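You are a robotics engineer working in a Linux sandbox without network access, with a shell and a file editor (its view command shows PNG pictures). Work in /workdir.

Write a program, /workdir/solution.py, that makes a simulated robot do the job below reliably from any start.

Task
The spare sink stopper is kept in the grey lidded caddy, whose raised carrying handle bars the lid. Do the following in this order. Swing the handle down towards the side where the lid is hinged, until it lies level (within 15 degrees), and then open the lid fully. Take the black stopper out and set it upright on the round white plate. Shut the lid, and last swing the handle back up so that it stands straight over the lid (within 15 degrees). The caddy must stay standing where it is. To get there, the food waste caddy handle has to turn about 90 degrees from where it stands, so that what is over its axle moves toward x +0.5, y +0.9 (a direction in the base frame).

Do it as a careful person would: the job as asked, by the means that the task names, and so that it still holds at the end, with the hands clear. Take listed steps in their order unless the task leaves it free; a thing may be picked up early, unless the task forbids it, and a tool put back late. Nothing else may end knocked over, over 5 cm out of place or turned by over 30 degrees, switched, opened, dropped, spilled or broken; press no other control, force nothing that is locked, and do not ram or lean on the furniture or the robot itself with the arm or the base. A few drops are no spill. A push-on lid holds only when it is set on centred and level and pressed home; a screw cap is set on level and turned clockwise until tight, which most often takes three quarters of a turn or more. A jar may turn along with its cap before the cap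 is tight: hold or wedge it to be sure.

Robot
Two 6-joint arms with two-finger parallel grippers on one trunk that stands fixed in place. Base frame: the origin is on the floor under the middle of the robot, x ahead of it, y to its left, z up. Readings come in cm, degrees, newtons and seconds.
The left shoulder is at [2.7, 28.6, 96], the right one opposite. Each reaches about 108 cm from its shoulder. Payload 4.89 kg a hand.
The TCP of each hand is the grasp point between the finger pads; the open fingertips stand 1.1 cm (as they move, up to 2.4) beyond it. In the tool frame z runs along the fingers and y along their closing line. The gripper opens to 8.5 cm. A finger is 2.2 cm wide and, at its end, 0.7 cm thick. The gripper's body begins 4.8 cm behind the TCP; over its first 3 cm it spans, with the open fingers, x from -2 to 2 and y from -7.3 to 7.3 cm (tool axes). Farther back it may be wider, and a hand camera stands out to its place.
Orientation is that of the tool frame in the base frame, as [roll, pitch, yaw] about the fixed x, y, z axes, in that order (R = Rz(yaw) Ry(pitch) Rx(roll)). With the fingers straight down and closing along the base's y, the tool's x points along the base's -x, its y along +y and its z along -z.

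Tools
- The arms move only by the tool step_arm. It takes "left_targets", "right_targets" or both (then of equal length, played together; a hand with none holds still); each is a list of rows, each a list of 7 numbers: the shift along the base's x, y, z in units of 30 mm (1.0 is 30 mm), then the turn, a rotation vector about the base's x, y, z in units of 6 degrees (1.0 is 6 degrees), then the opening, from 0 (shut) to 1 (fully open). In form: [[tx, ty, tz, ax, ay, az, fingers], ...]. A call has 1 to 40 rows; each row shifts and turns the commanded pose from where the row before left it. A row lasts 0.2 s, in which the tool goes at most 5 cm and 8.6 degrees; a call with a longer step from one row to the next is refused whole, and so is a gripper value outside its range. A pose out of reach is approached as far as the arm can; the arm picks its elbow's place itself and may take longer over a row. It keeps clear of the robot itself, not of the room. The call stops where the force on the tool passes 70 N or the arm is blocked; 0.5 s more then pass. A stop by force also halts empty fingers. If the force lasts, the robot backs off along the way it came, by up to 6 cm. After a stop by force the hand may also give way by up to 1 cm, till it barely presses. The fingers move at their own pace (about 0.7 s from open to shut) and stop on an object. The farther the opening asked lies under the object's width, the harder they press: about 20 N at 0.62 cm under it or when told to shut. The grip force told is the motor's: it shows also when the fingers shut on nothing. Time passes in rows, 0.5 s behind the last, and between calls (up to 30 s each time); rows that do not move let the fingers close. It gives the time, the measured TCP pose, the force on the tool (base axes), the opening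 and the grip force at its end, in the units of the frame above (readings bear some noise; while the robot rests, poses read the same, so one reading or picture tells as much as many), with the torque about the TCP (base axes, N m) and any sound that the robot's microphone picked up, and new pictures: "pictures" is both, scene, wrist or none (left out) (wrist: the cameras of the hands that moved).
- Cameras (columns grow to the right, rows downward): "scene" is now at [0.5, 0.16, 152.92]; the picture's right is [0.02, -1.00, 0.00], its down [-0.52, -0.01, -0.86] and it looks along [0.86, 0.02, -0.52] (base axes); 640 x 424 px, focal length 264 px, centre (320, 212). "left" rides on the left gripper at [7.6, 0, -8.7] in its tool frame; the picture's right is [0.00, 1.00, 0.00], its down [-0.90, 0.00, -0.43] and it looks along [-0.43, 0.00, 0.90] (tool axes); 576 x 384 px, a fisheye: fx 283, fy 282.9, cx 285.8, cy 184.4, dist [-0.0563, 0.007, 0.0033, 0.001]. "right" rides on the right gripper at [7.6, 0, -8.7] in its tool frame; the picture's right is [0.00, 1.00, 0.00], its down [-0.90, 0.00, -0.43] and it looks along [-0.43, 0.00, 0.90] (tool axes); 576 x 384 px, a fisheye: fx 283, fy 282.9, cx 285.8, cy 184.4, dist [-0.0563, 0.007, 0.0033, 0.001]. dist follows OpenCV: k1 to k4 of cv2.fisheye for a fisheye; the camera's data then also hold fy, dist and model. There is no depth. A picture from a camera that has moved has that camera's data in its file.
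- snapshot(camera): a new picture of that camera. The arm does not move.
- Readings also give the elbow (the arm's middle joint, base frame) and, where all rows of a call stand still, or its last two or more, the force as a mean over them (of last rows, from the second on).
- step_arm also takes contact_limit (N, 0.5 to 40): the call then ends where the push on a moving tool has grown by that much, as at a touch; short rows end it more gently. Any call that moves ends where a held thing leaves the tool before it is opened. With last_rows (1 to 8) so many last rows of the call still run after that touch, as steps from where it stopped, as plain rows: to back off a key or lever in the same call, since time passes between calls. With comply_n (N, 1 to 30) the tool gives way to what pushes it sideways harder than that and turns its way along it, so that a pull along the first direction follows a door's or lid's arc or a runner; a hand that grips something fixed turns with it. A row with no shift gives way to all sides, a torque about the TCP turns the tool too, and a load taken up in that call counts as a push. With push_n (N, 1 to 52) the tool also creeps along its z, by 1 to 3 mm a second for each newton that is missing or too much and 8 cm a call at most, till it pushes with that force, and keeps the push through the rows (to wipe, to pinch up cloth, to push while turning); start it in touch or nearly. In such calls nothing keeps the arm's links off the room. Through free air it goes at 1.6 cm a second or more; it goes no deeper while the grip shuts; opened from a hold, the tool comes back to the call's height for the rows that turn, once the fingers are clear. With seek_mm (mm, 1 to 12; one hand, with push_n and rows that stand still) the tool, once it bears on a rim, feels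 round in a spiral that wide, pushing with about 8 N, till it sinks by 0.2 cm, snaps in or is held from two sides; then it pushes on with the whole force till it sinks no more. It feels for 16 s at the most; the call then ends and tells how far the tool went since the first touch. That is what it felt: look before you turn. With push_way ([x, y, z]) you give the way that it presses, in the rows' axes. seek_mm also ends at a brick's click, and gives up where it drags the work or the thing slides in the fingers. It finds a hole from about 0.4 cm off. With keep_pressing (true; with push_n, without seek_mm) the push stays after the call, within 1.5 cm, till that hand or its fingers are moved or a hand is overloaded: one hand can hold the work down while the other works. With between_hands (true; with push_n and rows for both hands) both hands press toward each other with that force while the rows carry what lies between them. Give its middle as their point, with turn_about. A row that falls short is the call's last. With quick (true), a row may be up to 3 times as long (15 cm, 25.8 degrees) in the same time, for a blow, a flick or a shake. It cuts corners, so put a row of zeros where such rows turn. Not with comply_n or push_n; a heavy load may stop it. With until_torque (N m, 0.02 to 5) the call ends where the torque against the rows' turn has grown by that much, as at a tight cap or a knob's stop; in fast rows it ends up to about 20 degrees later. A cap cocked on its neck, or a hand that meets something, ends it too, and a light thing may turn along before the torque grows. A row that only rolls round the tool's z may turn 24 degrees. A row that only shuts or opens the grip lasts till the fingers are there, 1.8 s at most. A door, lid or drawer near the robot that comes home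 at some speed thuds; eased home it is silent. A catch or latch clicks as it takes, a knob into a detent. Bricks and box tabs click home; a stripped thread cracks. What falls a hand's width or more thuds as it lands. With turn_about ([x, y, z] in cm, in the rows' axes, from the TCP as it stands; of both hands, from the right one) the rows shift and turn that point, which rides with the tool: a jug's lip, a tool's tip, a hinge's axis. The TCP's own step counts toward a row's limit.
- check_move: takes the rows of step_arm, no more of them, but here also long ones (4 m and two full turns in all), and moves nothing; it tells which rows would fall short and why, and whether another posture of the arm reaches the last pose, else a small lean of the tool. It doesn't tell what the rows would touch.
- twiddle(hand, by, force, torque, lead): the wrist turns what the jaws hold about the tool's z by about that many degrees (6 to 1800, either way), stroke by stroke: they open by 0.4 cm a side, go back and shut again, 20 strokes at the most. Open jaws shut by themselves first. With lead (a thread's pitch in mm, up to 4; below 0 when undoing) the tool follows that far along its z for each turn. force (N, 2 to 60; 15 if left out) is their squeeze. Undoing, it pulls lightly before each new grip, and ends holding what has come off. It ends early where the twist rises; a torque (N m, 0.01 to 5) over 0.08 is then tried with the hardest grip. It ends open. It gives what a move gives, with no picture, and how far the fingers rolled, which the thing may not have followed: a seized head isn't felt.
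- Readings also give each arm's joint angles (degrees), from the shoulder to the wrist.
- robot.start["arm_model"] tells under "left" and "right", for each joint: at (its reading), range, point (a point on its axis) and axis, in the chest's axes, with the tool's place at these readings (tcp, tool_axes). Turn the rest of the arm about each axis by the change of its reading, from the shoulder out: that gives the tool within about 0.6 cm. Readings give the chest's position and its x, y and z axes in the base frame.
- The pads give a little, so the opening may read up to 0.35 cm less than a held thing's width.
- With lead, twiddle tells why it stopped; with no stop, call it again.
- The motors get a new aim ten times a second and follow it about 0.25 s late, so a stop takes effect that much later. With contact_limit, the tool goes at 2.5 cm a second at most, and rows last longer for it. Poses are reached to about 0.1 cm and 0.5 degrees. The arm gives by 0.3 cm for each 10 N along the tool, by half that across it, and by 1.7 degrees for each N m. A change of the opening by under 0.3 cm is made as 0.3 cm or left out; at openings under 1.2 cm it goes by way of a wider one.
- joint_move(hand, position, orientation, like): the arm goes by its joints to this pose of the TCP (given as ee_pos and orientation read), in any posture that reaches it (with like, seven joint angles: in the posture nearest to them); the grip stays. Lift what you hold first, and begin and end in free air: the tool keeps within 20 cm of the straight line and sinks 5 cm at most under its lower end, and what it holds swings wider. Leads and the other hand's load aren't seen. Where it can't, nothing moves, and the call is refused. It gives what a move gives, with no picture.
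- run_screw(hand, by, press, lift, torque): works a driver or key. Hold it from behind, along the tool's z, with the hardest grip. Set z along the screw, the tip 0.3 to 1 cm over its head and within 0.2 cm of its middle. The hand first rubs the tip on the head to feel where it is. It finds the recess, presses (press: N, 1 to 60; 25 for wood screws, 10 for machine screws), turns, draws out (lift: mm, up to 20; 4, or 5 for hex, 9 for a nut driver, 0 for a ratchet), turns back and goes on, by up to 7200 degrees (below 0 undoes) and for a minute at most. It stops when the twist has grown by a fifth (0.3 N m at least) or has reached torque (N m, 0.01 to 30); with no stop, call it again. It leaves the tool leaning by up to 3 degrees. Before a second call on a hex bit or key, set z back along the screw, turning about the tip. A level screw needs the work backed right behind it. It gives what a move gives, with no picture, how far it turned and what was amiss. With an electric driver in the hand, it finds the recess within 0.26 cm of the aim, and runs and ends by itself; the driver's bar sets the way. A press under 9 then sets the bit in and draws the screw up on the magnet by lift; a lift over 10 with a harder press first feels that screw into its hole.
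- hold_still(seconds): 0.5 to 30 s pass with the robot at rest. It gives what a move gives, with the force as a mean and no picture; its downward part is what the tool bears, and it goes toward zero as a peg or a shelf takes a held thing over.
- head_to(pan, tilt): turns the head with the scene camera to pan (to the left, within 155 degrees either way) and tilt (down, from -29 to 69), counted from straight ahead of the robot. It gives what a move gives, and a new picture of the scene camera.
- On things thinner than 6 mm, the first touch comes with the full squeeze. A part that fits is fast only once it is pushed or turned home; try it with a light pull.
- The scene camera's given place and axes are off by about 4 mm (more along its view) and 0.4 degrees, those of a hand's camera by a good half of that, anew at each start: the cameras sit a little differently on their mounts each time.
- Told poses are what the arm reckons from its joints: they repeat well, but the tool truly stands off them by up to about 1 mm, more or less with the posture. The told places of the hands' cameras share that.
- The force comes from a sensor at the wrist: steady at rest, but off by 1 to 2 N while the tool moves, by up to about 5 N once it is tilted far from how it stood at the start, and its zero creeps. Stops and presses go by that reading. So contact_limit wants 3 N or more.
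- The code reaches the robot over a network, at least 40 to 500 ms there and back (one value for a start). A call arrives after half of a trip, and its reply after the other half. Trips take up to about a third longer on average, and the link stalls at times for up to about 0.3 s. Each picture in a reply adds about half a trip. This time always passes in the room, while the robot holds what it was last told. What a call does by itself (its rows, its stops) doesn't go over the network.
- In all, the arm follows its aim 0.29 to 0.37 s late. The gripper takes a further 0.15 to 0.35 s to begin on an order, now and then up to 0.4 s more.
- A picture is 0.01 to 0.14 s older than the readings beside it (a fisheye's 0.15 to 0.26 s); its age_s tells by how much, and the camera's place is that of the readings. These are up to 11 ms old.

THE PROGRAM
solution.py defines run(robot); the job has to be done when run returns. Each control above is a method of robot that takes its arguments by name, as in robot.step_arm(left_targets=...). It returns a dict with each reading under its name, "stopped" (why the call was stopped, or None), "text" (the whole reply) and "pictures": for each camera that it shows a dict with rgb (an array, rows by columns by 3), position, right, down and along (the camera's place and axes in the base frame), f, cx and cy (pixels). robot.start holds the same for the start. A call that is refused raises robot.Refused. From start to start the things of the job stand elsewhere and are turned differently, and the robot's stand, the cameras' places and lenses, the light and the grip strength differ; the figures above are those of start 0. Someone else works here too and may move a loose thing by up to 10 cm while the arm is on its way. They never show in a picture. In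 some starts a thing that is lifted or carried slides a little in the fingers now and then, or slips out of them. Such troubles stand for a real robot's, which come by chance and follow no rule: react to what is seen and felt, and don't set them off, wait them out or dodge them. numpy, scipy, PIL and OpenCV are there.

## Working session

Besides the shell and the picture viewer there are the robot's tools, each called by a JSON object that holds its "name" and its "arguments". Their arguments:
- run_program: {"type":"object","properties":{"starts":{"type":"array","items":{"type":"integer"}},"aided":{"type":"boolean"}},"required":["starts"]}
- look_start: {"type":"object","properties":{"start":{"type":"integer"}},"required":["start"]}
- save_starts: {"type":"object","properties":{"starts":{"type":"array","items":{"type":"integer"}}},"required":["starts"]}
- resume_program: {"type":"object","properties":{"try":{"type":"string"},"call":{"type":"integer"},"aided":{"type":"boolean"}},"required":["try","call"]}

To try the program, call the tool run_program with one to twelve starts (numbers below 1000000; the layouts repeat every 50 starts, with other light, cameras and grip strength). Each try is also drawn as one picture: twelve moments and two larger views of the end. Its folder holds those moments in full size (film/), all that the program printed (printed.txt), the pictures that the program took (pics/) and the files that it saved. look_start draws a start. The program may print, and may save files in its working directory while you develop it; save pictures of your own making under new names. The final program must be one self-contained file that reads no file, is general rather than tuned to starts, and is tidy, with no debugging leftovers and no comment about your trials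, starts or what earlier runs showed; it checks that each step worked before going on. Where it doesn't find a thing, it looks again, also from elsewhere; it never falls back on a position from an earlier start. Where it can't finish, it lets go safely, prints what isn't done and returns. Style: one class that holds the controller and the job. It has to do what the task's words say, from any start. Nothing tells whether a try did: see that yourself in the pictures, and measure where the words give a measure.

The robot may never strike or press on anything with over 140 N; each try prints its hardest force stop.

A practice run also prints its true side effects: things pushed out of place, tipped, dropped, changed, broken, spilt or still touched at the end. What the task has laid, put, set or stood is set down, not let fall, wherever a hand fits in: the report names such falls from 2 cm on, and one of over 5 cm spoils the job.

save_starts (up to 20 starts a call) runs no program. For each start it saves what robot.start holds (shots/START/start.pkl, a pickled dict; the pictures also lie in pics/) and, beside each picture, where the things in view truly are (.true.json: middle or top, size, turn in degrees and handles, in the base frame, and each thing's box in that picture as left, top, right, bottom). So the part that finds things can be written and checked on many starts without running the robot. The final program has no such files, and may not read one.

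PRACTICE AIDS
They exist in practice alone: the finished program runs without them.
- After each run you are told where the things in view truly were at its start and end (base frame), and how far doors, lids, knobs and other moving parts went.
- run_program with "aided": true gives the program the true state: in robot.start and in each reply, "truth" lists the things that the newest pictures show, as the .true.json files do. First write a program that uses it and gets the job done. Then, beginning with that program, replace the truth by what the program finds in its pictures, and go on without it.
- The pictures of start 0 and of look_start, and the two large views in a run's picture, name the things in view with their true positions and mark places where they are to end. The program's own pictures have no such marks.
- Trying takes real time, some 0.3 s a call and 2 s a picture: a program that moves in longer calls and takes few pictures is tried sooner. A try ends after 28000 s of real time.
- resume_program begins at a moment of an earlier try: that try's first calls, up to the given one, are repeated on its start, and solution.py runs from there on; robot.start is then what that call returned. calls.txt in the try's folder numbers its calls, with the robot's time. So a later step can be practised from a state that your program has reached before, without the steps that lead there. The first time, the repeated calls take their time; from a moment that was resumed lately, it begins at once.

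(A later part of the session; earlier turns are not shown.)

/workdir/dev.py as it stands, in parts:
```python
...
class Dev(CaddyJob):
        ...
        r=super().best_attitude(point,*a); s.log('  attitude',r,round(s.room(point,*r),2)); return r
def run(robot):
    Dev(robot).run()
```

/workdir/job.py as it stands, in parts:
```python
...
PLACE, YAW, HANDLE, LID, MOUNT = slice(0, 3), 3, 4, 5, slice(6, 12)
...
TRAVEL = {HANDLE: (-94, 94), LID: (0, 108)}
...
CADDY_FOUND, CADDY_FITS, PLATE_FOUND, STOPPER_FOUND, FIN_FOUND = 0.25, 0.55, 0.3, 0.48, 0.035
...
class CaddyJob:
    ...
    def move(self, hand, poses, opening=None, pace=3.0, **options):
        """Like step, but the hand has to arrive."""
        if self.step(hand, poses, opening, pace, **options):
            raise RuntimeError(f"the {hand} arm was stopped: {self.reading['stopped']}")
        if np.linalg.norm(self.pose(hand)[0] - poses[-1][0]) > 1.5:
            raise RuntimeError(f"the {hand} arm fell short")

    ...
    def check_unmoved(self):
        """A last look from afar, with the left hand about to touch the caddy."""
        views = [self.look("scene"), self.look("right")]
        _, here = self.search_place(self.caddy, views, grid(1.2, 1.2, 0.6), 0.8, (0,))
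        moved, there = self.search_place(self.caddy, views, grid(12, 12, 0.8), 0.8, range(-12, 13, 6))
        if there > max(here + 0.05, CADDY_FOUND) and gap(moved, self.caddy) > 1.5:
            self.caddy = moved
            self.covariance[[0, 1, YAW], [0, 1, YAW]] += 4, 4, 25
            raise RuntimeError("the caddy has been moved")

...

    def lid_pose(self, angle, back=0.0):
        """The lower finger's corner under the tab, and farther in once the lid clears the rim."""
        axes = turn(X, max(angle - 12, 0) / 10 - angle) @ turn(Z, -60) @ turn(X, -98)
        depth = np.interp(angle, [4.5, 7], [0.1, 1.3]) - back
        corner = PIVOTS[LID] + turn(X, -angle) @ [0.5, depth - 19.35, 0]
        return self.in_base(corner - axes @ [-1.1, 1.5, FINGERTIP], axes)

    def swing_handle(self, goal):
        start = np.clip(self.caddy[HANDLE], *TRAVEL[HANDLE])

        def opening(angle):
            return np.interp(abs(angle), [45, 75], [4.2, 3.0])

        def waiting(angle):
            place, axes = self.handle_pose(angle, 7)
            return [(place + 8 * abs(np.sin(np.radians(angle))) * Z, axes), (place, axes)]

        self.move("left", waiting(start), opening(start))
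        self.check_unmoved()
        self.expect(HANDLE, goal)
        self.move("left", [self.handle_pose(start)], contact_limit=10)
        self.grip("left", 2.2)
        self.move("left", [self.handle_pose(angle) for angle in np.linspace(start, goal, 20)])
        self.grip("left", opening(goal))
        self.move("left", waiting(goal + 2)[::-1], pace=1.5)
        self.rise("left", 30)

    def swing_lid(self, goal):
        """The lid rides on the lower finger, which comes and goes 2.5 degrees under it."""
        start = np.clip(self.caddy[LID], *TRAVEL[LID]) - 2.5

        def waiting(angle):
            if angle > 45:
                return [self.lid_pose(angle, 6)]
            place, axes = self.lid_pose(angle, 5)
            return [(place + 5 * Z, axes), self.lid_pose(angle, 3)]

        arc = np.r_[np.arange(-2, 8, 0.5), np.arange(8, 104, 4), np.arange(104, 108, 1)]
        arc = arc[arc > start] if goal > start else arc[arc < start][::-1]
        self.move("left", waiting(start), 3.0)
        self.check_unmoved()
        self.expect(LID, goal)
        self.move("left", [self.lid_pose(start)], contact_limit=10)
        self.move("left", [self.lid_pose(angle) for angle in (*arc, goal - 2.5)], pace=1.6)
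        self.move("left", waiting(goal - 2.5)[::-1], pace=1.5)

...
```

```bash
cd /workdir && cut -c1-230 runs/008_start4/log.txt
```

```text
  place [ 67.2    9.6   91.5  -29.05] 0.39
  place [ 67.2   10.3   91.5  -29.05] 0.33
  round plate_score [ 54.6 -33.4  93.4] 0.77 [54.7, -33.3, 92.5] 82.0 0
#1 t=15.7 right n=12 p=[56.46, -21.25, 129.97] F=[0.0, 2.2, 0.3] w=8.52/0.2 q=[-9, -5, 0, 82, 84, 52, -77]  
#2 t=18.4 left n=10 p=[59.09, 5.89, 128.75] F=[1.2, 0.9, 0.5] w=8.52/0.0 q=[27, 19, 0, 50, 77, 103, 56]  
  track True [0.94, 0.94, 0.94] [ 67.43  10.37  91.39 -30.14  -0.68  -0.05] err [ 0.19  0.54 -0.11] true 0.0 -0.0 [67.0, 10.0, 107.5]
#4 t=23.8 left n=14 p=[62.87, 19.67, 128.92] F=[0.5, 0.2, 0.9] w=8.52/0.0 q=[2, 10, 0, 62, 81, 75, -59]  
  track True [0.9, 0.9, 0.89] [ 66.97  10.18  91.36 -30.11   0.59  -0.45] err [-0.12  0.14 -0.14] true 0.0 -0.0 [67.0, 10.0, 107.5]
#6 t=27.3 left n=5 p=[58.04, 19.51, 128.4] F=[0.9, 0.3, 1.2] w=8.52/0.2 q=[7, 2, 0, 72, 87, 83, -25]  
  track True [0.89, 0.89, 0.89] [ 66.93  10.15  91.37 -30.01  -0.03  -0.02] err [-0.14  0.09 -0.13] true 0.0 -0.0 [67.0, 10.0, 107.5]
#8 t=31.1 left n=4 p=[54.46, 17.28, 126.86] F=[2.6, 1.1, 2.0] w=4.24/0.0 q=[8, -10, 0, 92, 110, 80, -19]  
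  place [ 66.93   9.55  91.37 -30.01] 0.57
  place [ 66.93  10.15  91.37 -30.01] 0.55
#11 t=35.5 left n=3 p=[57.62, 15.52, 120.75] F=[1.9, 0.8, 2.4] w=4.24/0.1 q=[9, -5, 0, 97, 120, 80, -18]  
#12 t=37.7 left n=5 p=[57.62, 15.52, 120.75] F=[2.0, 0.7, 2.6] w=2.16/0.0 q=[9, -5, 0, 97, 120, 80, -18]  
#13 t=42.4 left n=20 p=[64.26, 27.1, 107.74] F=[0.3, 0.3, 3.7] w=2.16/0.5 q=[-20, 13, 0, 97, 83, 31, -49]  
#14 t=44.4 left n=5 p=[64.26, 27.08, 107.74] F=[0.3, -0.4, 4.0] w=2.96/0.1 q=[-20, 13, 0, 97, 83, 31, -49]  
#15 t=47.4 left n=11 p=[63.71, 33.31, 118.39] F=[0.2, -0.5, 3.1] w=2.96/0.1 q=[-26, 12, 0, 81, 56, 34, -59]  
#16 t=48.3 left n=1 p=[63.77, 33.33, 121.36] F=[0.2, -0.3, 3.2] w=2.96/0.2 q=[-26, 12, 0, 77, 52, 34, -59]  
#17 t=50.9 left n=9 p=[57.91, 19.45, 128.43] F=[1.5, 0.9, 0.8] w=8.52/0.0 q=[7, 2, 0, 72, 87, 84, -25]  
  track True [0.85, 0.85, 0.85] [ 66.82  10.19  91.37 -29.87  93.23  -0.05] err [-0.25  0.07 -0.13] true -94.0 -0.0 [67.0, 10.0, 107.5]
#19 t=54.8 left n=8 p=[62.3, 7.68, 126.01] F=[0.6, 1.1, 0.5] w=8.52/0.1 q=[21, 23, 0, 46, 74, 95, 42]  
  track True [0.8, 0.8, 0.8] [ 66.87  10.15  91.36 -29.98  94.1    0.23] err [-0.19  0.06 -0.14] true -94.0 -0.0 [67.0, 10.0, 107.5]
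#21 t=60.9 left n=17 p=[58.87, -2.28, 111.17] F=[6.1, 2.7, 5.6] w=3.04/0.0 q=[42, 32, 0, 104, 217, 132, 94]  
  place [ 66.87   9.55  91.36 -29.98] 0.25
  place [ 69.27  10.95  91.36 -17.98] 0.25
#24 t=63.5 left n=1 p=[60.23, 0.4, 111.27] F=[5.6, 2.4, 5.2] w=3.04/0.1 q=[39, 30, 0, 106, 218, 129, 94]  
#25 t=72.2 left n=40 p=[70.72, 18.28, 130.59] F=[3.8, 1.4, 4.1] w=3.04/0.1 q=[-1, 3, 0, 92, 150, 63, 151]  
#26 t=74.8 left n=9 p=[74.41, 24.72, 129.46] F=[3.8, 1.0, 4.3] w=3.04/0.1 q=[-12, 7, 0, 89, 144, 45, 158]  
#27 t=76.5 left n=5 p=[75.15, 26.19, 135.27] F=[3.6, 1.5, 4.0] w=3.04/0.2 q=[-13, 8, 0, 80, 134, 44, 156]  
#28 t=82.3 left n=25 p=[47.87, 19.66, 130.75] F=[3.0, 1.1, 2.5] w=8.52/0.1 q=[10, -20, 0, 96, 109, 87, -5]  
  track True [0.76, 0.75, 0.76] [ 67.03  10.21  91.34 -29.81  94.12 108.69] err [-0.08  0.2  -0.16] true -94.0 108.0 [67.0, 10.0, 107.5]
#30 t=86.5 left n=5 p=[46.84, 33.26, 131.87] F=[1.6, 0.4, 1.7] w=8.52/0.1 q=[-18, -22, 0, 89, 84, 72, -45]  
#31 t=89.8 right n=12 p=[66.39, 10.2, 117.14] F=[-0.6, 0.5, -0.6] w=4.04/0.1 q=[34, 38, 0, 40, 90, 99, -81]  
  round stopper_score [67.23  9.91 92.14] 0.67 [67.0, 10.0, 92.8] -90.0 0
  stopper True namespace(place=array([67.23,  9.91, 92.14]), fin=np.int64(90))
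  attitude [-70.   6.   0.] 1.18
#33 t=93.7 right n=5 p=[66.93, 10.02, 109.23] F=[-0.3, 0.1, 0.0] w=3.04/0.0 q=[33, 43, 0, 39, 86, 96, -77]  
  round stopper_score [67.13 10.11 92.14] 0.71 [67.0, 10.0, 92.8] -90.0 0
  stopper True namespace(place=array([67.13, 10.11, 92.14]), fin=np.int64(93))
  attitude [-70.   4.   0.] 1.24
#35 t=96.2 right n=4 p=[67.04, 10.26, 104.32] F=[-0.4, 0.0, 0.1] w=3.04/0.1 q=[32, 46, 0, 39, 84, 94, -78]  
  round stopper_score [67.13 10.11 92.14] 0.8 [67.0, 10.0, 92.8] -90.0 0
  stopper True namespace(place=array([67.13, 10.11, 92.14]), fin=np.int64(93))
#37 t=100.1 right n=3 p=[67.09, 10.29, 97.2] F=[-0.1, -0.4, 0.4] w=3.04/0.0 q=[32, 46, 0, 49, 95, 94, -78]  
#38 t=102.5 right n=11 p=[67.12, 10.26, 95.19] F=[-0.5, 0.0, 0.8] w=3.04/0.0 q=[32, 47, 0, 51, 97, 94, -78] STOP stopped in row 9 (right hand): the force on the tool changed by as much as was asked; the commanded pose now lies on 
#39 t=104.9 right n=5 p=[67.15, 10.29, 95.29] F=[1.4, 0.2, 2.6] w=0.4/34.0 q=[32, 47, 0, 51, 97, 94, -78]  
#40 t=108.1 right n=12 p=[66.54, 9.97, 117.18] F=[-0.2, 0.5, -1.2] w=0.4/34.6 q=[32, 37, 0, 41, 91, 94, -78]  
  attitude [-65.   4.   0.] 26.29
#41 t=113.8 right n=25 p=[54.55, -33.13, 104.29] F=[-0.1, 0.1, -0.9] w=0.4/34.4 q=[-4, -1, 0, 106, 107, 93, -119]  
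  round plate_score [ 54.6  -33.    93.24] 0.66 [54.7, -33.3, 92.5] 82.0 0
#43 t=115.2 right n=2 p=[54.49, -32.9, 101.63] F=[0.0, -0.1, -0.5] w=0.4/34.0 q=[-3, 0, 0, 109, 111, 93, -118]  
#44 t=117.3 right n=2 p=[54.49, -32.87, 98.23] F=[-0.4, 0.0, -0.3] w=0.4/34.0 q=[-3, 2, 0, 113, 116, 93, -118]  
#45 t=120.3 right n=14 p=[54.53, -32.87, 95.54] F=[-0.7, -0.2, 0.7] w=0.4/34.0 q=[-3, 4, 0, 115, 121, 93, -118] STOP stopped in row 12 (right hand): the force on the tool changed by as much as was asked; the commanded pose now lie
#46 t=122.5 right n=5 p=[54.53, -32.87, 95.54] F=[-0.5, 0.0, -0.3] w=2.48/0.0 q=[-3, 4, 0, 115, 121, 93, -118]  
#47 t=124.2 right n=5 p=[54.49, -32.87, 108.3] F=[-0.1, -0.1, -0.8] w=2.48/0.0 q=[-3, -2, 0, 102, 101, 93, -118]  
#48 t=126.0 right n=2 p=[54.28, -32.67, 109.26] F=[-0.3, -0.3, -0.4] w=8.52/0.1 q=[-1, -5, 0, 105, 108, 97, -116]  
  round plate_score [ 54.6  -33.    93.24] 0.57 [54.7, -33.3, 92.5] 82.0 0
  round stopper_score [ 54.5  -33.3   92.14] 0.92 [54.3, -33.2, 93.1] -65.0 0
  stopper True namespace(place=array([ 54.5 , -33.3 ,  92.14]), fin=np.int64(114))
#50 t=127.8 right n=3 p=[54.27, -32.67, 117.17] F=[-0.3, -0.1, -0.6] w=8.52/0.0 q=[-1, -6, 0, 94, 96, 97, -116]  
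#51 t=130.5 right n=10 p=[55.81, -21.27, 129.81] F=[0.3, 1.5, -0.2] w=8.52/0.0 q=[-9, -6, 0, 83, 84, 53, -76]  
#52 t=132.3 left n=5 p=[47.97, 19.61, 130.78] F=[2.7, 1.9, 1.6] w=8.52/0.1 q=[10, -20, 0, 96, 109, 87, -5]  
  track True [0.77, 0.77, 0.77] [ 67.02  10.15  91.33 -29.84  94.16 108.44] err [-0.05  0.14 -0.17] true -94.0 108.0 [67.0, 10.0, 107.5]
#54 t=140.1 left n=25 p=[75.21, 26.14, 135.23] F=[3.0, 1.6, 4.5] w=3.0/0.0 q=[-13, 8, 0, 80, 134, 44, 156]  
  place [ 67.02  10.15  91.33 -29.84] 0.55
  place [ 67.02  10.15  91.33 -29.84] 0.55
#57 t=144.0 left n=2 p=[74.49, 24.76, 129.49] F=[3.2, 1.2, 4.6] w=3.0/0.1 q=[-12, 7, 0, 89, 144, 45, 158]  
#58 t=152.8 left n=40 p=[60.48, 0.4, 112.42] F=[5.6, 2.3, 5.1] w=3.0/0.2 q=[38, 28, 0, 106, 214, 128, 98]  
#59 t=154.9 left n=7 p=[60.44, 0.32, 111.14] F=[6.0, 2.6, 5.6] w=3.0/0.0 q=[39, 30, 0, 106, 218, 129, 93]  
#60 t=156.9 left n=6 p=[57.93, -3.96, 115.88] F=[6.1, 2.5, 4.7] w=3.0/0.0 q=[44, 28, 0, 101, 209, 135, 95]  
#61 t=160.6 left n=15 p=[62.55, 7.57, 126.12] F=[0.3, 0.1, 0.4] w=8.52/0.1 q=[21, 23, 0, 46, 73, 94, 42]  
  track True [0.81, 0.81, 0.81] [ 66.87  10.27  91.34 -30.03  93.54   0.08] err [-0.25  0.17 -0.16] true -94.0 -0.0 [67.0, 10.0, 107.5]
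#63 t=164.8 left n=8 p=[57.96, 19.62, 128.36] F=[0.8, 0.3, 0.9] w=8.52/0.0 q=[7, 2, 0, 72, 88, 84, -25]  
  track True [0.84, 0.84, 0.84] [ 66.88  10.21  91.33 -30.01  93.55   0.27] err [-0.21  0.12 -0.17] true -94.0 -0.0 [67.0, 10.0, 107.5]
#65 t=169.8 left n=12 p=[63.68, 33.33, 109.97] F=[0.1, -0.2, 3.9] w=2.96/0.1 q=[-26, 14, 0, 91, 68, 34, -60]  
  place [ 66.88   9.61  91.33 -30.01] 0.42
  place [ 66.88   9.41  91.33 -30.01] 0.37
#68 t=173.9 left n=3 p=[64.19, 27.1, 106.92] F=[0.3, 0.3, 3.8] w=2.96/0.1 q=[-20, 14, 0, 98, 82, 31, -50]  
#69 t=176.1 left n=5 p=[64.22, 27.12, 107.07] F=[0.1, -0.7, 7.7] w=2.2/1.7 q=[-20, 14, 0, 98, 82, 31, -50]  
#70 t=180.8 left n=20 p=[57.32, 15.22, 120.53] F=[2.6, 1.6, 1.9] w=2.16/0.1 q=[11, -6, 0, 98, 122, 82, -18]  
#71 t=183.0 left n=5 p=[57.31, 15.22, 120.53] F=[2.2, 1.4, 2.0] w=4.16/0.2 q=[11, -6, 0, 98, 122, 82, -18]  
#72 t=185.0 left n=6 p=[54.48, 17.31, 126.77] F=[2.5, 1.1, 1.5] w=4.16/0.0 q=[8, -10, 0, 93, 111, 79, -19]  
#73 t=187.0 left n=3 p=[57.9, 19.56, 128.39] F=[0.7, 0.0, 0.9] w=8.52/0.0 q=[7, 2, 0, 72, 87, 84, -25]  
  track True [0.89, 0.88, 0.89] [ 67.05  10.19  91.33 -28.9    1.01   0.05] err [-0.14  0.14 -0.17] true -0.9 -0.0 [67.1, 10.0, 107.5]
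```

View /workdir/runs/008_start22/film.png

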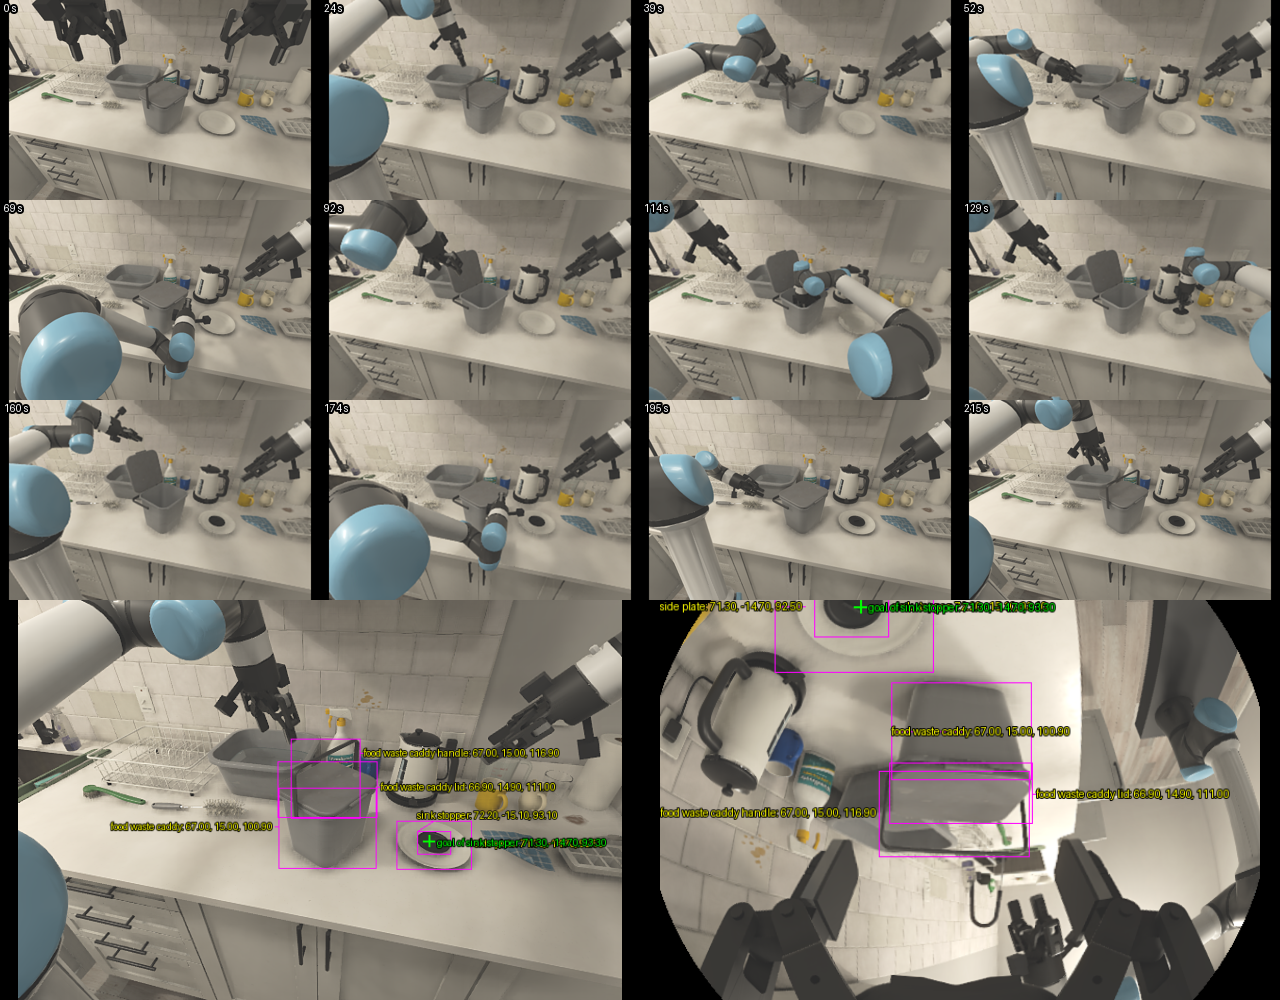

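```bash
cd /workdir && python - <<'EOF'
s=open('job.py').read()
def rep(a,b):
    global s
    assert s.count(a)==1,a
    s=s.replace(a,b)
rep("start = np.clip(self.caddy[HANDLE], *TRAVEL[HANDLE])","start = np.clip(self.caddy[HANDLE], -92, 92)")
rep("[45, 75], [4.2, 3.0]","[45, 75], [4.2, 3.2]")
rep("there > max(here + 0.05, CADDY_FOUND)","there > max(here + 0.1, CADDY_FOUND)")
open('job.py','w').write(s)
EOF
cat job.py dev.py > solution.py
```

```text
(no output)
```

{"name": "run_program", "arguments": {"starts": [5,7,8,10,11,12,13,14,15,16,17,18], "aided": true}}

```text
start 5: the program ran to its end; ended at 197 s after 74 calls; force stops 0; side effects: none; picture: runs/009_start5/film.png
truly, at the start (base frame, cm): food waste caddy handle middle [67.0, 10.0, 116.9], turned to 0.0 degrees (shut -94.0, open 94.0); food waste caddy lid middle [67.0, 9.9, 111.0], turned to -0.0 degrees (shut 0.0, open 108.0); side plate middle [52.1, -29.8, 92.5], turned -56.0 degrees
truly, at the end (base frame, cm): food waste caddy handle middle [67.0, 9.9, 116.9], turned to 0.1 degrees (shut -94.0, open 94.0); food waste caddy lid middle [66.9, 9.9, 111.0], turned to -0.0 degrees (shut 0.0, open 108.0); sink stopper middle [51.7, -29.4, 93.1], turned -65.0 degrees; side plate middle [52.1, -29.8, 92.5], turned -56.0 degrees; food waste caddy middle [67.0, 9.9, 100.9], turned -30.0 degrees
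truly, parts that move: food waste caddy handle turns from -94 (shut) to 94 (open) degrees: 0 at the start, -94 to 0.1 on the way, 0.1 at the end; food waste caddy lid turns from 0 (shut) to 108 (open) degrees: -0 at the start, -0 to 108 on the way, -0 at the end; kettle lid turns from 0 (shut) to 82 (open) degrees: -0 at the start, -0 to -0 on the way, -0 at the end; spray bottle trigger turns from 0 (shut) to 20 (open) degrees: -0 at the start, -0 to -0 on the way, -0 at the end; kettle switch turns from 0 (shut) to 14 (open) degrees: 0 at the start, 0 to 0 on the way, 0 at the end
Done: swing the handle down
Done: open the lid
Done: set the stopper on the plate
Done: shut the lid
Done: swing the handle up

start 7: the program ran to its end; ended at 199 s after 74 calls; force stops 0; side effects: none; picture: runs/009_start7/film.png
truly, at the start (base frame, cm): food waste caddy handle middle [57.0, 10.0, 116.9], turned to 0.0 degrees (shut -94.0, open 94.0); food waste caddy lid middle [57.0, 9.9, 111.0], turned to -0.0 degrees (shut 0.0, open 108.0); side plate middle [44.9, -27.7, 92.5], turned -158.0 degrees
truly, at the end (base frame, cm): food waste caddy handle middle [57.0, 10.0, 116.9], turned to -0.7 degrees (shut -94.0, open 94.0); food waste caddy lid middle [56.9, 9.8, 111.0], turned to -0.0 degrees (shut 0.0, open 108.0); sink stopper middle [44.9, -26.9, 93.1], turned -65.0 degrees; side plate middle [44.9, -27.7, 92.5], turned -158.0 degrees; food waste caddy middle [57.0, 9.9, 100.9], turned -30.0 degrees
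truly, parts that move: food waste caddy handle turns from -94 (shut) to 94 (open) degrees: 0 at the start, -94 to 0 on the way, -0.7 at the end; food waste caddy lid turns from 0 (shut) to 108 (open) degrees: -0 at the start, -0 to 108 on the way, -0 at the end; spray bottle trigger turns from 0 (shut) to 20 (open) degrees: -0 at the start, -0 to -0 on the way, -0 at the end; kettle lid turns from 0 (shut) to 82 (open) degrees: -0 at the start, -0 to -0 on the way, -0 at the end; kettle switch turns from 0 (shut) to 14 (open) degrees: 0 at the start, 0 to 0 on the way, 0 at the end
Done: swing the handle down
Done: open the lid
Done: set the stopper on the plate
Done: shut the lid
Done: swing the handle up

start 8: the program ran to its end; ended at 192 s after 74 calls; force stops 0; side effects: none; picture: runs/009_start8/film.png
truly, at the start (base frame, cm): food waste caddy handle middle [62.0, 5.0, 116.9], turned to 0.0 degrees (shut -94.0, open 94.0); food waste caddy lid middle [62.0, 4.9, 111.0], turned to -0.0 degrees (shut 0.0, open 108.0); side plate middle [48.6, -31.6, 92.5], turned 47.0 degrees
truly, at the end (base frame, cm): food waste caddy handle middle [62.0, 5.0, 116.9], turned to -0.8 degrees (shut -94.0, open 94.0); food waste caddy lid middle [61.9, 4.8, 111.0], turned to -0.0 degrees (shut 0.0, open 108.0); sink stopper middle [48.9, -31.1, 93.1], turned -65.0 degrees; side plate middle [48.6, -31.6, 92.5], turned 47.0 degrees; food waste caddy middle [62.0, 4.9, 100.9], turned -29.0 degrees
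truly, parts that move: food waste caddy handle turns from -94 (shut) to 94 (open) degrees: 0 at the start, -94 to 0 on the way, -0.8 at the end; food waste caddy lid turns from 0 (shut) to 108 (open) degrees: -0 at the start, -0 to 108 on the way, -0 at the end; spray bottle trigger turns from 0 (shut) to 20 (open) degrees: -0 at the start, -0 to -0 on the way, -0 at the end; kettle lid turns from 0 (shut) to 82 (open) degrees: -0 at the start, -0 to -0 on the way, -0 at the end; kettle switch turns from 0 (shut) to 14 (open) degrees: 0 at the start, 0 to 0 on the way, 0 at the end
Done: swing the handle down
Done: open the lid
Done: set the stopper on the plate
Done: shut the lid
Done: swing the handle up

start 10: the program ran to its end; ended at 222 s after 74 calls; force stops 0; side effects: none; picture: runs/009_start10/film.png
truly, at the start (base frame, cm): food waste caddy handle middle [67.0, 15.0, 116.9], turned to 0.0 degrees (shut -94.0, open 94.0); food waste caddy lid middle [67.0, 14.9, 111.0], turned to -0.0 degrees (shut 0.0, open 108.0); side plate middle [53.9, -25.3, 92.5], turned -117.0 degrees
truly, at the end (base frame, cm): food waste caddy handle middle [67.0, 15.0, 116.9], turned to -0.5 degrees (shut -94.0, open 94.0); food waste caddy lid middle [66.9, 14.8, 111.0], turned to -0.0 degrees (shut 0.0, open 108.0); sink stopper middle [54.3, -24.7, 93.1], turned -65.0 degrees; side plate middle [53.9, -25.3, 92.5], turned -117.0 degrees; food waste caddy middle [66.9, 14.9, 100.9], turned -30.0 degrees
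truly, parts that move: food waste caddy handle turns from -94 (shut) to 94 (open) degrees: 0 at the start, -94 to 0 on the way, -0.5 at the end; food waste caddy lid turns from 0 (shut) to 108 (open) degrees: -0 at the start, -0 to 108 on the way, -0 at the end; spray bottle trigger turns from 0 (shut) to 20 (open) degrees: -0 at the start, -0 to -0 on the way, -0 at the end; kettle lid turns from 0 (shut) to 82 (open) degrees: -0 at the start, -0 to -0 on the way, -0 at the end; kettle switch turns from 0 (shut) to 14 (open) degrees: 0 at the start, 0 to 0 on the way, 0 at the end
Done: swing the handle down
Done: open the lid
Done: set the stopper on the plate
Done: shut the lid
Done: swing the handle up

start 11: the program ran to its end; ended at 187 s after 74 calls; force stops 0; side effects: none; picture: runs/009_start11/film.png
truly, at the start (base frame, cm): food waste caddy handle middle [62.0, 10.0, 116.9], turned to 0.0 degrees (shut -94.0, open 94.0); food waste caddy lid middle [62.0, 9.9, 111.0], turned to -0.0 degrees (shut 0.0, open 108.0); side plate middle [48.8, -22.3, 92.5], turned -8.0 degrees
truly, at the end (base frame, cm): food waste caddy handle middle [62.0, 10.0, 116.9], turned to -0.2 degrees (shut -94.0, open 94.0); food waste caddy lid middle [61.9, 9.9, 111.0], turned to -0.0 degrees (shut 0.0, open 108.0); sink stopper middle [49.2, -22.0, 93.1], turned -65.0 degrees; side plate middle [48.8, -22.3, 92.5], turned -8.0 degrees; food waste caddy middle [62.0, 9.9, 100.9], turned -30.0 degrees
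truly, parts that move: food waste caddy handle turns from -94 (shut) to 94 (open) degrees: 0 at the start, -94 to 0 on the way, -0.2 at the end; food waste caddy lid turns from 0 (shut) to 108 (open) degrees: -0 at the start, -0 to 108 on the way, -0 at the end; spray bottle trigger turns from 0 (shut) to 20 (open) degrees: -0 at the start, -0 to -0 on the way, -0 at the end; kettle lid turns from 0 (shut) to 82 (open) degrees: -0 at the start, -0 to -0 on the way, -0 at the end; kettle switch turns from 0 (shut) to 14 (open) degrees: 0 at the start, 0 to 0 on the way, 0 at the end
Done: swing the handle down
Done: open the lid
Done: set the stopper on the plate
Done: shut the lid
Done: swing the handle up

start 12: the program ran to its end; ended at 202 s after 74 calls; force stops 0; side effects: none; picture: runs/009_start12/film.png
truly, at the start (base frame, cm): food waste caddy handle middle [62.0, 15.0, 116.9], turned to 0.0 degrees (shut -94.0, open 94.0); food waste caddy lid middle [62.0, 14.9, 111.0], turned to -0.0 degrees (shut 0.0, open 108.0); side plate middle [51.4, -23.9, 92.5], turned -170.0 degrees
truly, at the end (base frame, cm): food waste caddy handle middle [62.0, 15.0, 116.9], turned to -0.5 degrees (shut -94.0, open 94.0); food waste caddy lid middle [61.9, 14.9, 111.0], turned to -0.0 degrees (shut 0.0, open 108.0); sink stopper middle [51.6, -23.8, 93.1], turned -65.0 degrees; side plate middle [51.4, -23.9, 92.5], turned -170.0 degrees; food waste caddy middle [62.0, 14.9, 100.9], turned -30.0 degrees
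truly, parts that move: food waste caddy handle turns from -94 (shut) to 94 (open) degrees: 0 at the start, -94 to 0 on the way, -0.5 at the end; food waste caddy lid turns from 0 (shut) to 108 (open) degrees: -0 at the start, -0 to 108 on the way, -0 at the end; spray bottle trigger turns from 0 (shut) to 20 (open) degrees: -0 at the start, -0 to -0 on the way, -0 at the end; kettle lid turns from 0 (shut) to 82 (open) degrees: -0 at the start, -0 to -0 on the way, -0 at the end; kettle switch turns from 0 (shut) to 14 (open) degrees: 0 at the start, 0 to 0 on the way, 0 at the end
Done: swing the handle down
Done: open the lid
Done: set the stopper on the plate
Done: shut the lid
Done: swing the handle up

start 13: the program ran to its end; ended at 180 s after 74 calls; force stops 0; side effects: none; picture: runs/009_start13/film.png
truly, at the start (base frame, cm): food waste caddy handle middle [57.0, 10.0, 116.9], turned to 0.0 degrees (shut -94.0, open 94.0); food waste caddy lid middle [57.0, 9.9, 111.0], turned to -0.0 degrees (shut 0.0, open 108.0); side plate middle [63.0, -22.9, 92.5], turned 175.0 degrees
truly, at the end (base frame, cm): food waste caddy handle middle [57.0, 10.0, 116.9], turned to -0.0 degrees (shut -94.0, open 94.0); food waste caddy lid middle [57.0, 9.9, 111.0], turned to -0.0 degrees (shut 0.0, open 108.0); sink stopper middle [63.6, -22.5, 93.1], turned -65.0 degrees; side plate middle [63.0, -22.9, 92.5], turned 175.0 degrees; food waste caddy middle [57.0, 10.0, 100.9], turned -30.0 degrees
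truly, parts that move: food waste caddy handle turns from -94 (shut) to 94 (open) degrees: 0 at the start, -94 to 0 on the way, -0 at the end; food waste caddy lid turns from 0 (shut) to 108 (open) degrees: -0 at the start, -0 to 108 on the way, -0 at the end; spray bottle trigger turns from 0 (shut) to 20 (open) degrees: -0 at the start, -0 to -0 on the way, -0 at the end; kettle lid turns from 0 (shut) to 82 (open) degrees: -0 at the start, -0 to -0 on the way, -0 at the end; kettle switch turns from 0 (shut) to 14 (open) degrees: 0 at the start, 0 to 0 on the way, 0 at the end; wall cupboard light button slides from 0 (shut) to 2 (open) mm: -0 at the start, -0 to -0 on the way, -0 at the end
Done: swing the handle down
Done: open the lid
Done: set the stopper on the plate
Done: shut the lid
Done: swing the handle up

start 14: the program ran to its end; ended at 179 s after 74 calls; force stops 0; side effects: none; picture: runs/009_start14/film.png
truly, at the start (base frame, cm): food waste caddy handle middle [67.0, 10.0, 116.9], turned to 0.0 degrees (shut -94.0, open 94.0); food waste caddy lid middle [67.0, 9.9, 111.0], turned to -0.0 degrees (shut 0.0, open 108.0); side plate middle [54.8, -34.2, 92.5], turned -110.0 degrees
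truly, at the end (base frame, cm): food waste caddy handle middle [67.0, 10.0, 116.9], turned to -0.3 degrees (shut -94.0, open 94.0); food waste caddy lid middle [66.9, 9.9, 111.0], turned to -0.0 degrees (shut 0.0, open 108.0); sink stopper middle [55.4, -34.2, 93.1], turned -65.0 degrees; side plate middle [54.8, -34.2, 92.5], turned -110.0 degrees; food waste caddy middle [67.0, 9.9, 100.9], turned -30.0 degrees
truly, parts that move: food waste caddy handle turns from -94 (shut) to 94 (open) degrees: 0 at the start, -94 to 0 on the way, -0.3 at the end; food waste caddy lid turns from 0 (shut) to 108 (open) degrees: -0 at the start, -0 to 108 on the way, -0 at the end; spray bottle trigger turns from 0 (shut) to 20 (open) degrees: -0 at the start, -0 to -0 on the way, -0 at the end; kettle lid turns from 0 (shut) to 82 (open) degrees: -0 at the start, -0 to -0 on the way, -0 at the end; kettle switch turns from 0 (shut) to 14 (open) degrees: 0 at the start, 0 to 0 on the way, 0 at the end
Done: swing the handle down
Done: open the lid
Done: set the stopper on the plate
Done: shut the lid
Done: swing the handle up

start 15: the program ran to its end; ended at 194 s after 74 calls; force stops 0; side effects: none; picture: runs/009_start15/film.png
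truly, at the start (base frame, cm): food waste caddy handle middle [62.0, 15.0, 116.9], turned to 0.0 degrees (shut -94.0, open 94.0); food waste caddy lid middle [62.0, 14.9, 111.0], turned to -0.0 degrees (shut 0.0, open 108.0); side plate middle [49.8, -27.3, 92.5], turned 94.0 degrees
truly, at the end (base frame, cm): food waste caddy handle middle [62.0, 14.9, 116.9], turned to -0.4 degrees (shut -94.0, open 94.0); food waste caddy lid middle [61.9, 14.8, 111.0], turned to -0.0 degrees (shut 0.0, open 108.0); sink stopper middle [49.8, -27.6, 93.1], turned -66.0 degrees; side plate middle [49.8, -27.3, 92.5], turned 94.0 degrees; food waste caddy middle [61.9, 14.9, 100.9], turned -30.0 degrees
truly, parts that move: food waste caddy handle turns from -94 (shut) to 94 (open) degrees: 0 at the start, -94 to 0 on the way, -0.4 at the end; food waste caddy lid turns from 0 (shut) to 108 (open) degrees: -0 at the start, -0 to 108 on the way, -0 at the end; kettle lid turns from 0 (shut) to 82 (open) degrees: -0 at the start, -0 to -0 on the way, -0 at the end; spray bottle trigger turns from 0 (shut) to 20 (open) degrees: -0 at the start, -0 to -0 on the way, -0 at the end; kettle switch turns from 0 (shut) to 14 (open) degrees: 0 at the start, 0 to 0 on the way, 0 at the end
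Done: swing the handle down
Done: open the lid
Done: set the stopper on the plate
Done: shut the lid
Done: swing the handle up

start 16: the program ran to its end; ended at 213 s after 74 calls; force stops 0; side effects: none; picture: runs/009_start16/film.png
truly, at the start (base frame, cm): food waste caddy handle middle [62.0, 10.0, 116.9], turned to 0.0 degrees (shut -94.0, open 94.0); food waste caddy lid middle [61.9, 9.9, 111.0], turned to -0.0 degrees (shut 0.0, open 108.0); side plate middle [46.0, -31.9, 92.5], turned -103.0 degrees
truly, at the end (base frame, cm): food waste caddy handle middle [62.0, 10.0, 116.9], turned to -0.6 degrees (shut -94.0, open 94.0); food waste caddy lid middle [61.9, 9.9, 111.0], turned to -0.0 degrees (shut 0.0, open 108.0); sink stopper middle [46.7, -31.7, 93.1], turned -65.0 degrees; side plate middle [46.0, -31.9, 92.5], turned -103.0 degrees; food waste caddy middle [62.0, 10.0, 100.9], turned -30.0 degrees
truly, parts that move: food waste caddy handle turns from -94 (shut) to 94 (open) degrees: 0 at the start, -94 to 0 on the way, -0.6 at the end; food waste caddy lid turns from 0 (shut) to 108 (open) degrees: -0 at the start, -0 to 108 on the way, -0 at the end; spray bottle trigger turns from 0 (shut) to 20 (open) degrees: -0 at the start, -0 to -0 on the way, -0 at the end; kettle lid turns from 0 (shut) to 82 (open) degrees: -0 at the start, -0 to -0 on the way, -0 at the end; kettle switch turns from 0 (shut) to 14 (open) degrees: 0 at the start, 0 to 0 on the way, 0 at the end
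Done: swing the handle down
Done: open the lid
Done: set the stopper on the plate
#59 ['heard: thud']
Done: shut the lid
Done: swing the handle up

start 17: the program ran to its end; ended at 200 s after 74 calls; force stops 0; side effects: none; picture: runs/009_start17/film.png
truly, at the start (base frame, cm): food waste caddy handle middle [67.0, 10.0, 116.9], turned to 0.0 degrees (shut -94.0, open 94.0); food waste caddy lid middle [66.9, 9.9, 111.0], turned to -0.0 degrees (shut 0.0, open 108.0); side plate middle [67.7, -17.8, 92.5], turned -2.0 degrees
truly, at the end (base frame, cm): food waste caddy handle middle [67.0, 10.0, 116.9], turned to -0.2 degrees (shut -94.0, open 94.0); food waste caddy lid middle [66.9, 9.9, 111.0], turned to -0.0 degrees (shut 0.0, open 108.0); sink stopper middle [67.3, -17.6, 93.1], turned -65.0 degrees; side plate middle [67.7, -17.8, 92.5], turned -2.0 degrees; food waste caddy middle [66.9, 10.0, 100.9], turned -30.0 degrees
truly, parts that move: food waste caddy handle turns from -94 (shut) to 94 (open) degrees: 0 at the start, -94 to 0 on the way, -0.2 at the end; food waste caddy lid turns from 0 (shut) to 108 (open) degrees: -0 at the start, -0 to 108 on the way, -0 at the end; spray bottle trigger turns from 0 (shut) to 20 (open) degrees: -0 at the start, -0 to -0 on the way, -0 at the end; kettle lid turns from 0 (shut) to 82 (open) degrees: -0 at the start, -0 to -0 on the way, -0 at the end; kettle switch turns from 0 (shut) to 14 (open) degrees: 0 at the start, 0 to 0 on the way, 0 at the end
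Done: swing the handle down
Done: open the lid
Done: set the stopper on the plate
Done: shut the lid
Done: swing the handle up

start 18: the program ran to its end; ended at 189 s after 74 calls; force stops 0; side effects: none; picture: runs/009_start18/film.png
truly, at the start (base frame, cm): food waste caddy handle middle [62.0, 10.0, 116.9], turned to 0.0 degrees (shut -94.0, open 94.0); food waste caddy lid middle [62.0, 9.9, 111.0], turned to -0.0 degrees (shut 0.0, open 108.0); side plate middle [52.3, -17.7, 92.5], turned -101.0 degrees
truly, at the end (base frame, cm): food waste caddy handle middle [62.0, 10.1, 116.9], turned to -1.2 degrees (shut -94.0, open 94.0); food waste caddy lid middle [61.9, 9.8, 111.0], turned to -0.0 degrees (shut 0.0, open 108.0); sink stopper middle [51.8, -17.5, 93.1], turned -65.0 degrees; side plate middle [52.3, -17.7, 92.5], turned -101.0 degrees; food waste caddy middle [61.9, 9.9, 100.9], turned -30.0 degrees
truly, parts that move: food waste caddy handle turns from -94 (shut) to 94 (open) degrees: 0 at the start, -94 to 0 on the way, -1.2 at the end; food waste caddy lid turns from 0 (shut) to 108 (open) degrees: -0 at the start, -0 to 108 on the way, -0 at the end; spray bottle trigger turns from 0 (shut) to 20 (open) degrees: -0 at the start, -0 to -0 on the way, -0 at the end; kettle lid turns from 0 (shut) to 82 (open) degrees: -0 at the start, -0 to -0 on the way, -0 at the end; kettle switch turns from 0 (shut) to 14 (open) degrees: 0 at the start, 0 to 0 on the way, 0 at the end
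Done: swing the handle down
Done: open the lid
Done: set the stopper on the plate
#59 ['heard: thud']
Done: shut the lid
Done: swing the handle up
```

```bash
cd /workdir && for i in 5 7 8 10 11 12 13 14 15 16 17 18; do echo "== $i $(grep -A1 '^#52' runs/009_start$i/log.txt | tail -1 | sed 's/.*\] \[ *[0-9.]* *[0-9.]* *[0-9.]* *\(.*\) err/\1 err/')  $(grep -E '^#(58|59) ' runs/009_start$i/log.txt | sed 's/ w=.*\]  */ /' | cut -d' ' -f3- | tr '\n' ' ')"; done; echo; for i in 5 7 8 10 11 12 13 14 15 16 17 18; do echo "$i $(grep -E '^#(38|45) ' runs/009_start$i/log.txt | sed 's/.*p=\[[^,]*,[^,]*, \([0-9.]*\)\].* w=\([0-9.]*\).*/\1 \2/' | tr '\n' ' ') $(grep place\  runs/009_start$i/log.txt | awk '{print $NF}' | tr '\n' ' ') | $(grep round runs/009_start$i/log.txt | sed 's/[^]]*\] \([0-9.]*\).*/\1/' | tr '\n' ' ') | $(grep attitude runs/009_start$i/log.txt | sed -n 2p)"; done
```

```text
== 5 -30.04  94.02 108.73] err [ 0.01 -0.1   0.07] true -94.0 108.0 [67.0, 10.0, 107.5]  left n=40 p=[60.39, 0.22, 112.62] F=[-0.5, 3.5, 1.3]  left n=7 p=[60.32, 0.12, 111.35] F=[-0.6, 3.6, 1.7]  
== 7 -29.74  94.03 108.67] err [ 0.05 -0.1  -0.  ] true -94.0 108.0 [57.0, 10.0, 107.5]  left n=40 p=[50.52, 0.09, 112.59] F=[1.9, 0.2, -0.3]  left n=7 p=[50.47, 0.02, 111.22] F=[2.2, 0.7, 1.2]  
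== 8 -29.68  94.23 108.68] err [ 0.15  0.11 -0.06] true -94.0 108.0 [62.0, 5.0, 107.5]  left n=40 p=[55.65, -4.73, 112.51] F=[-2.9, -0.3, -3.7]  left n=7 p=[55.61, -4.84, 111.25] F=[-2.3, -0.1, -2.7]  
== 10 -29.76  94.29 108.8 ] err [0.09 0.02 0.11] true -94.0 108.0 [67.0, 15.0, 107.5]  left n=40 p=[60.61, 5.22, 112.68] F=[0.2, 2.4, -1.7]  left n=7 p=[60.49, 5.16, 111.34] F=[-0.3, 3.7, -1.3]  
== 11 -30.14  93.89 108.46] err [-0.   -0.12  0.02] true -94.0 108.0 [62.0, 10.0, 107.5]  left n=40 p=[55.38, 0.23, 112.61] F=[0.7, 3.4, 1.3]  left n=7 p=[55.31, 0.16, 111.24] F=[1.3, 3.3, 1.0]  
== 12 -29.94  94.28 108.48] err [-0.01  0.11 -0.1 ] true -94.0 108.0 [62.0, 15.0, 107.5]  left n=40 p=[55.53, 5.45, 112.52] F=[-0.3, 1.1, 1.4]  left n=7 p=[55.45, 5.31, 111.24] F=[0.1, 1.0, 2.1]  
== 13 -29.74  93.95 108.65] err [-0.08 -0.04 -0.13] true -94.0 108.0 [57.1, 10.0, 107.5]  left n=40 p=[50.52, 0.25, 112.44] F=[1.6, -0.4, 1.5]  left n=7 p=[50.45, 0.2, 111.09] F=[1.6, -0.2, 1.7]  
== 14 -30.    94.37 108.59] err [ 0.13  0.01 -0.15] true -94.0 108.0 [67.0, 10.0, 107.5]  left n=40 p=[60.5, 0.25, 112.47] F=[3.3, 2.4, -3.1]  left n=7 p=[60.46, 0.22, 111.1] F=[3.9, 2.8, -3.1]  
== 15 -29.91  94.11 108.35] err [ 0.06  0.05 -0.22] true -94.0 108.0 [62.0, 15.0, 107.5]  left n=40 p=[55.49, 5.34, 112.42] F=[0.0, 2.2, 0.3]  left n=7 p=[55.47, 5.23, 111.07] F=[-0.1, 2.7, 0.6]  
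== 16 -29.73  94.1  108.7 ] err [0.05 0.23 0.05] true -94.0 108.0 [62.0, 10.0, 107.5]  left n=40 p=[55.67, 0.38, 112.73] F=[1.5, -2.4, 0.4]  left n=7 p=[55.61, 0.31, 111.39] F=[1.8, -2.9, 0.7] ['heard: thud'] 
== 17 -29.83  94.16 108.67] err [-0.17 -0.07 -0.05] true -94.0 108.0 [67.0, 10.0, 107.5]  left n=40 p=[60.27, 0.26, 112.59] F=[-0.2, 0.5, 1.4]  left n=7 p=[60.12, 0.25, 111.22] F=[-0.3, 1.0, 1.9]  
== 18 -29.91  94.14 108.75] err [-0.05  0.11  0.02] true -94.0 108.0 [62.0, 10.0, 107.5]  left n=40 p=[55.56, 0.48, 112.6] F=[-4.1, -0.6, 1.3]  left n=7 p=[55.49, 0.32, 111.32] F=[-3.8, -0.4, 1.6] ['heard: thud'] 

5 95.17 3.04 95.51 0.38  0.36 0.34 0.56 0.54 0.28 0.27 0.59 0.57 0.43 0.41  | 0.68 0.69 0.72 0.69 0.56 0.48 0.89  |   attitude [-70.   4.   0.] 1.09
7 95.16 3.0 95.52 0.43  0.54 0.47 0.56 0.56 0.25 0.25 0.51 0.48 0.38 0.38  | 0.67 0.64 0.66 0.74 0.55 0.45 0.92  |   attitude [-70.   4.   0.] 1.22
8 95.14 3.04 95.51 0.4  0.47 0.51 0.59 0.59 0.32 0.32 0.53 0.53 0.41 0.41  | 0.72 0.67 0.74 0.8 0.63 0.49 0.95  |   attitude [-70.   4.   0.] 1.14
10 95.16 3.0 95.5 0.43  0.4 0.41 0.56 0.52 0.23 0.23 0.52 0.5 0.41 0.41  | 0.75 0.66 0.67 0.72 0.58 0.49 0.93  |   attitude [-70.   4.   0.] 1.07
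11 94.97 3.01 95.37 0.45  0.55 0.55 0.56 0.56 0.33 0.3 0.53 0.53 0.46 0.46  | 0.81 0.7 0.8 0.91 0.59 0.46 0.96  |   attitude [-70.   2.   0.] 1.2
12 95.2 2.95 95.49 0.41  0.42 0.4 0.58 0.57 0.24 0.25 0.54 0.53 0.38 0.38  | 0.68 0.75 0.8 0.82 0.55 0.5 0.97  |   attitude [-70.   4.   0.] 1.2
13 95.16 3.0 95.57 0.39  0.54 0.54 0.59 0.59 0.33 0.33 0.59 0.59 0.46 0.46  | 0.77 0.67 0.77 0.81 0.59 0.56 0.87  |   attitude [-75.   4.   0.] 1.04
14 95.2 2.96 95.51 0.44  0.41 0.37 0.56 0.52 0.28 0.28 0.57 0.53 0.41 0.38  | 0.75 0.77 0.85 0.89 0.6 0.52 0.98  |   attitude [-75.   6.   0.] 1.12
15 95.22 2.96 96.52 0.4  0.37 0.3 0.53 0.58 0.28 0.26 0.52 0.55 0.4 0.38  | 0.74 0.75 0.76 0.9 0.67 0.59 0.97  |   attitude [-70.   4.   0.] 1.12
16 95.23 2.95 95.56 0.4  0.35 0.42 0.46 0.46 0.21 0.23 0.48 0.47 0.33 0.33  | 0.59 0.81 0.89 0.93 0.69 0.51 1.0  |   attitude [-70.   6.   0.] 1.23
17 95.14 3.0 95.51 0.4  0.39 0.38 0.59 0.59 0.27 0.27 0.56 0.55 0.41 0.4  | 0.76 0.74 0.76 0.8 0.53 0.5 0.92  |   attitude [-70.   4.   0.] 1.12
18 95.19 2.97 95.52 0.39  0.41 0.48 0.59 0.59 0.3 0.3 0.61 0.61 0.45 0.45  | 0.73 0.68 0.7 0.77 0.61 0.51 0.95  |   attitude [-70.   4.   0.] 1.12
```

```bash
cd /workdir && python - <<'EOF'
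s=open('job.py').read()
def rep(a,b):
    global s
    assert s.count(a)==1,a
    s=s.replace(a,b)
rep("def lid_pose(self, angle, back=0.0):","def lid_pose(self, angle, back=0.0, hook=0.1):")
rep("[4.5, 7], [0.1, 1.3]","[4.5, 7], [hook, 1.3]")
rep('''        self.move("left", [self.lid_pose(angle) for angle in (*arc, goal - 2.5)], pace=1.6)''','''        hook = 0.1 if goal > start else -0.1
        self.move("left", [self.lid_pose(angle, hook=hook) for angle in (*arc, goal - 2.5)], pace=1.6)''')
open('job.py','w').write(s)
s=open('dev.py').read()
rep("def run(robot):\n    Dev(robot).run()","import builtins\ndef print(*a,**k):\n    if a and a[0]=='Done:': return\n    builtins.print(*a,**k)\ndef run(robot):\n    Dev(robot).run()")
open('dev.py','w').write(s)
EOF
cat job.py dev.py > solution.py
```

```text
(no output)
```

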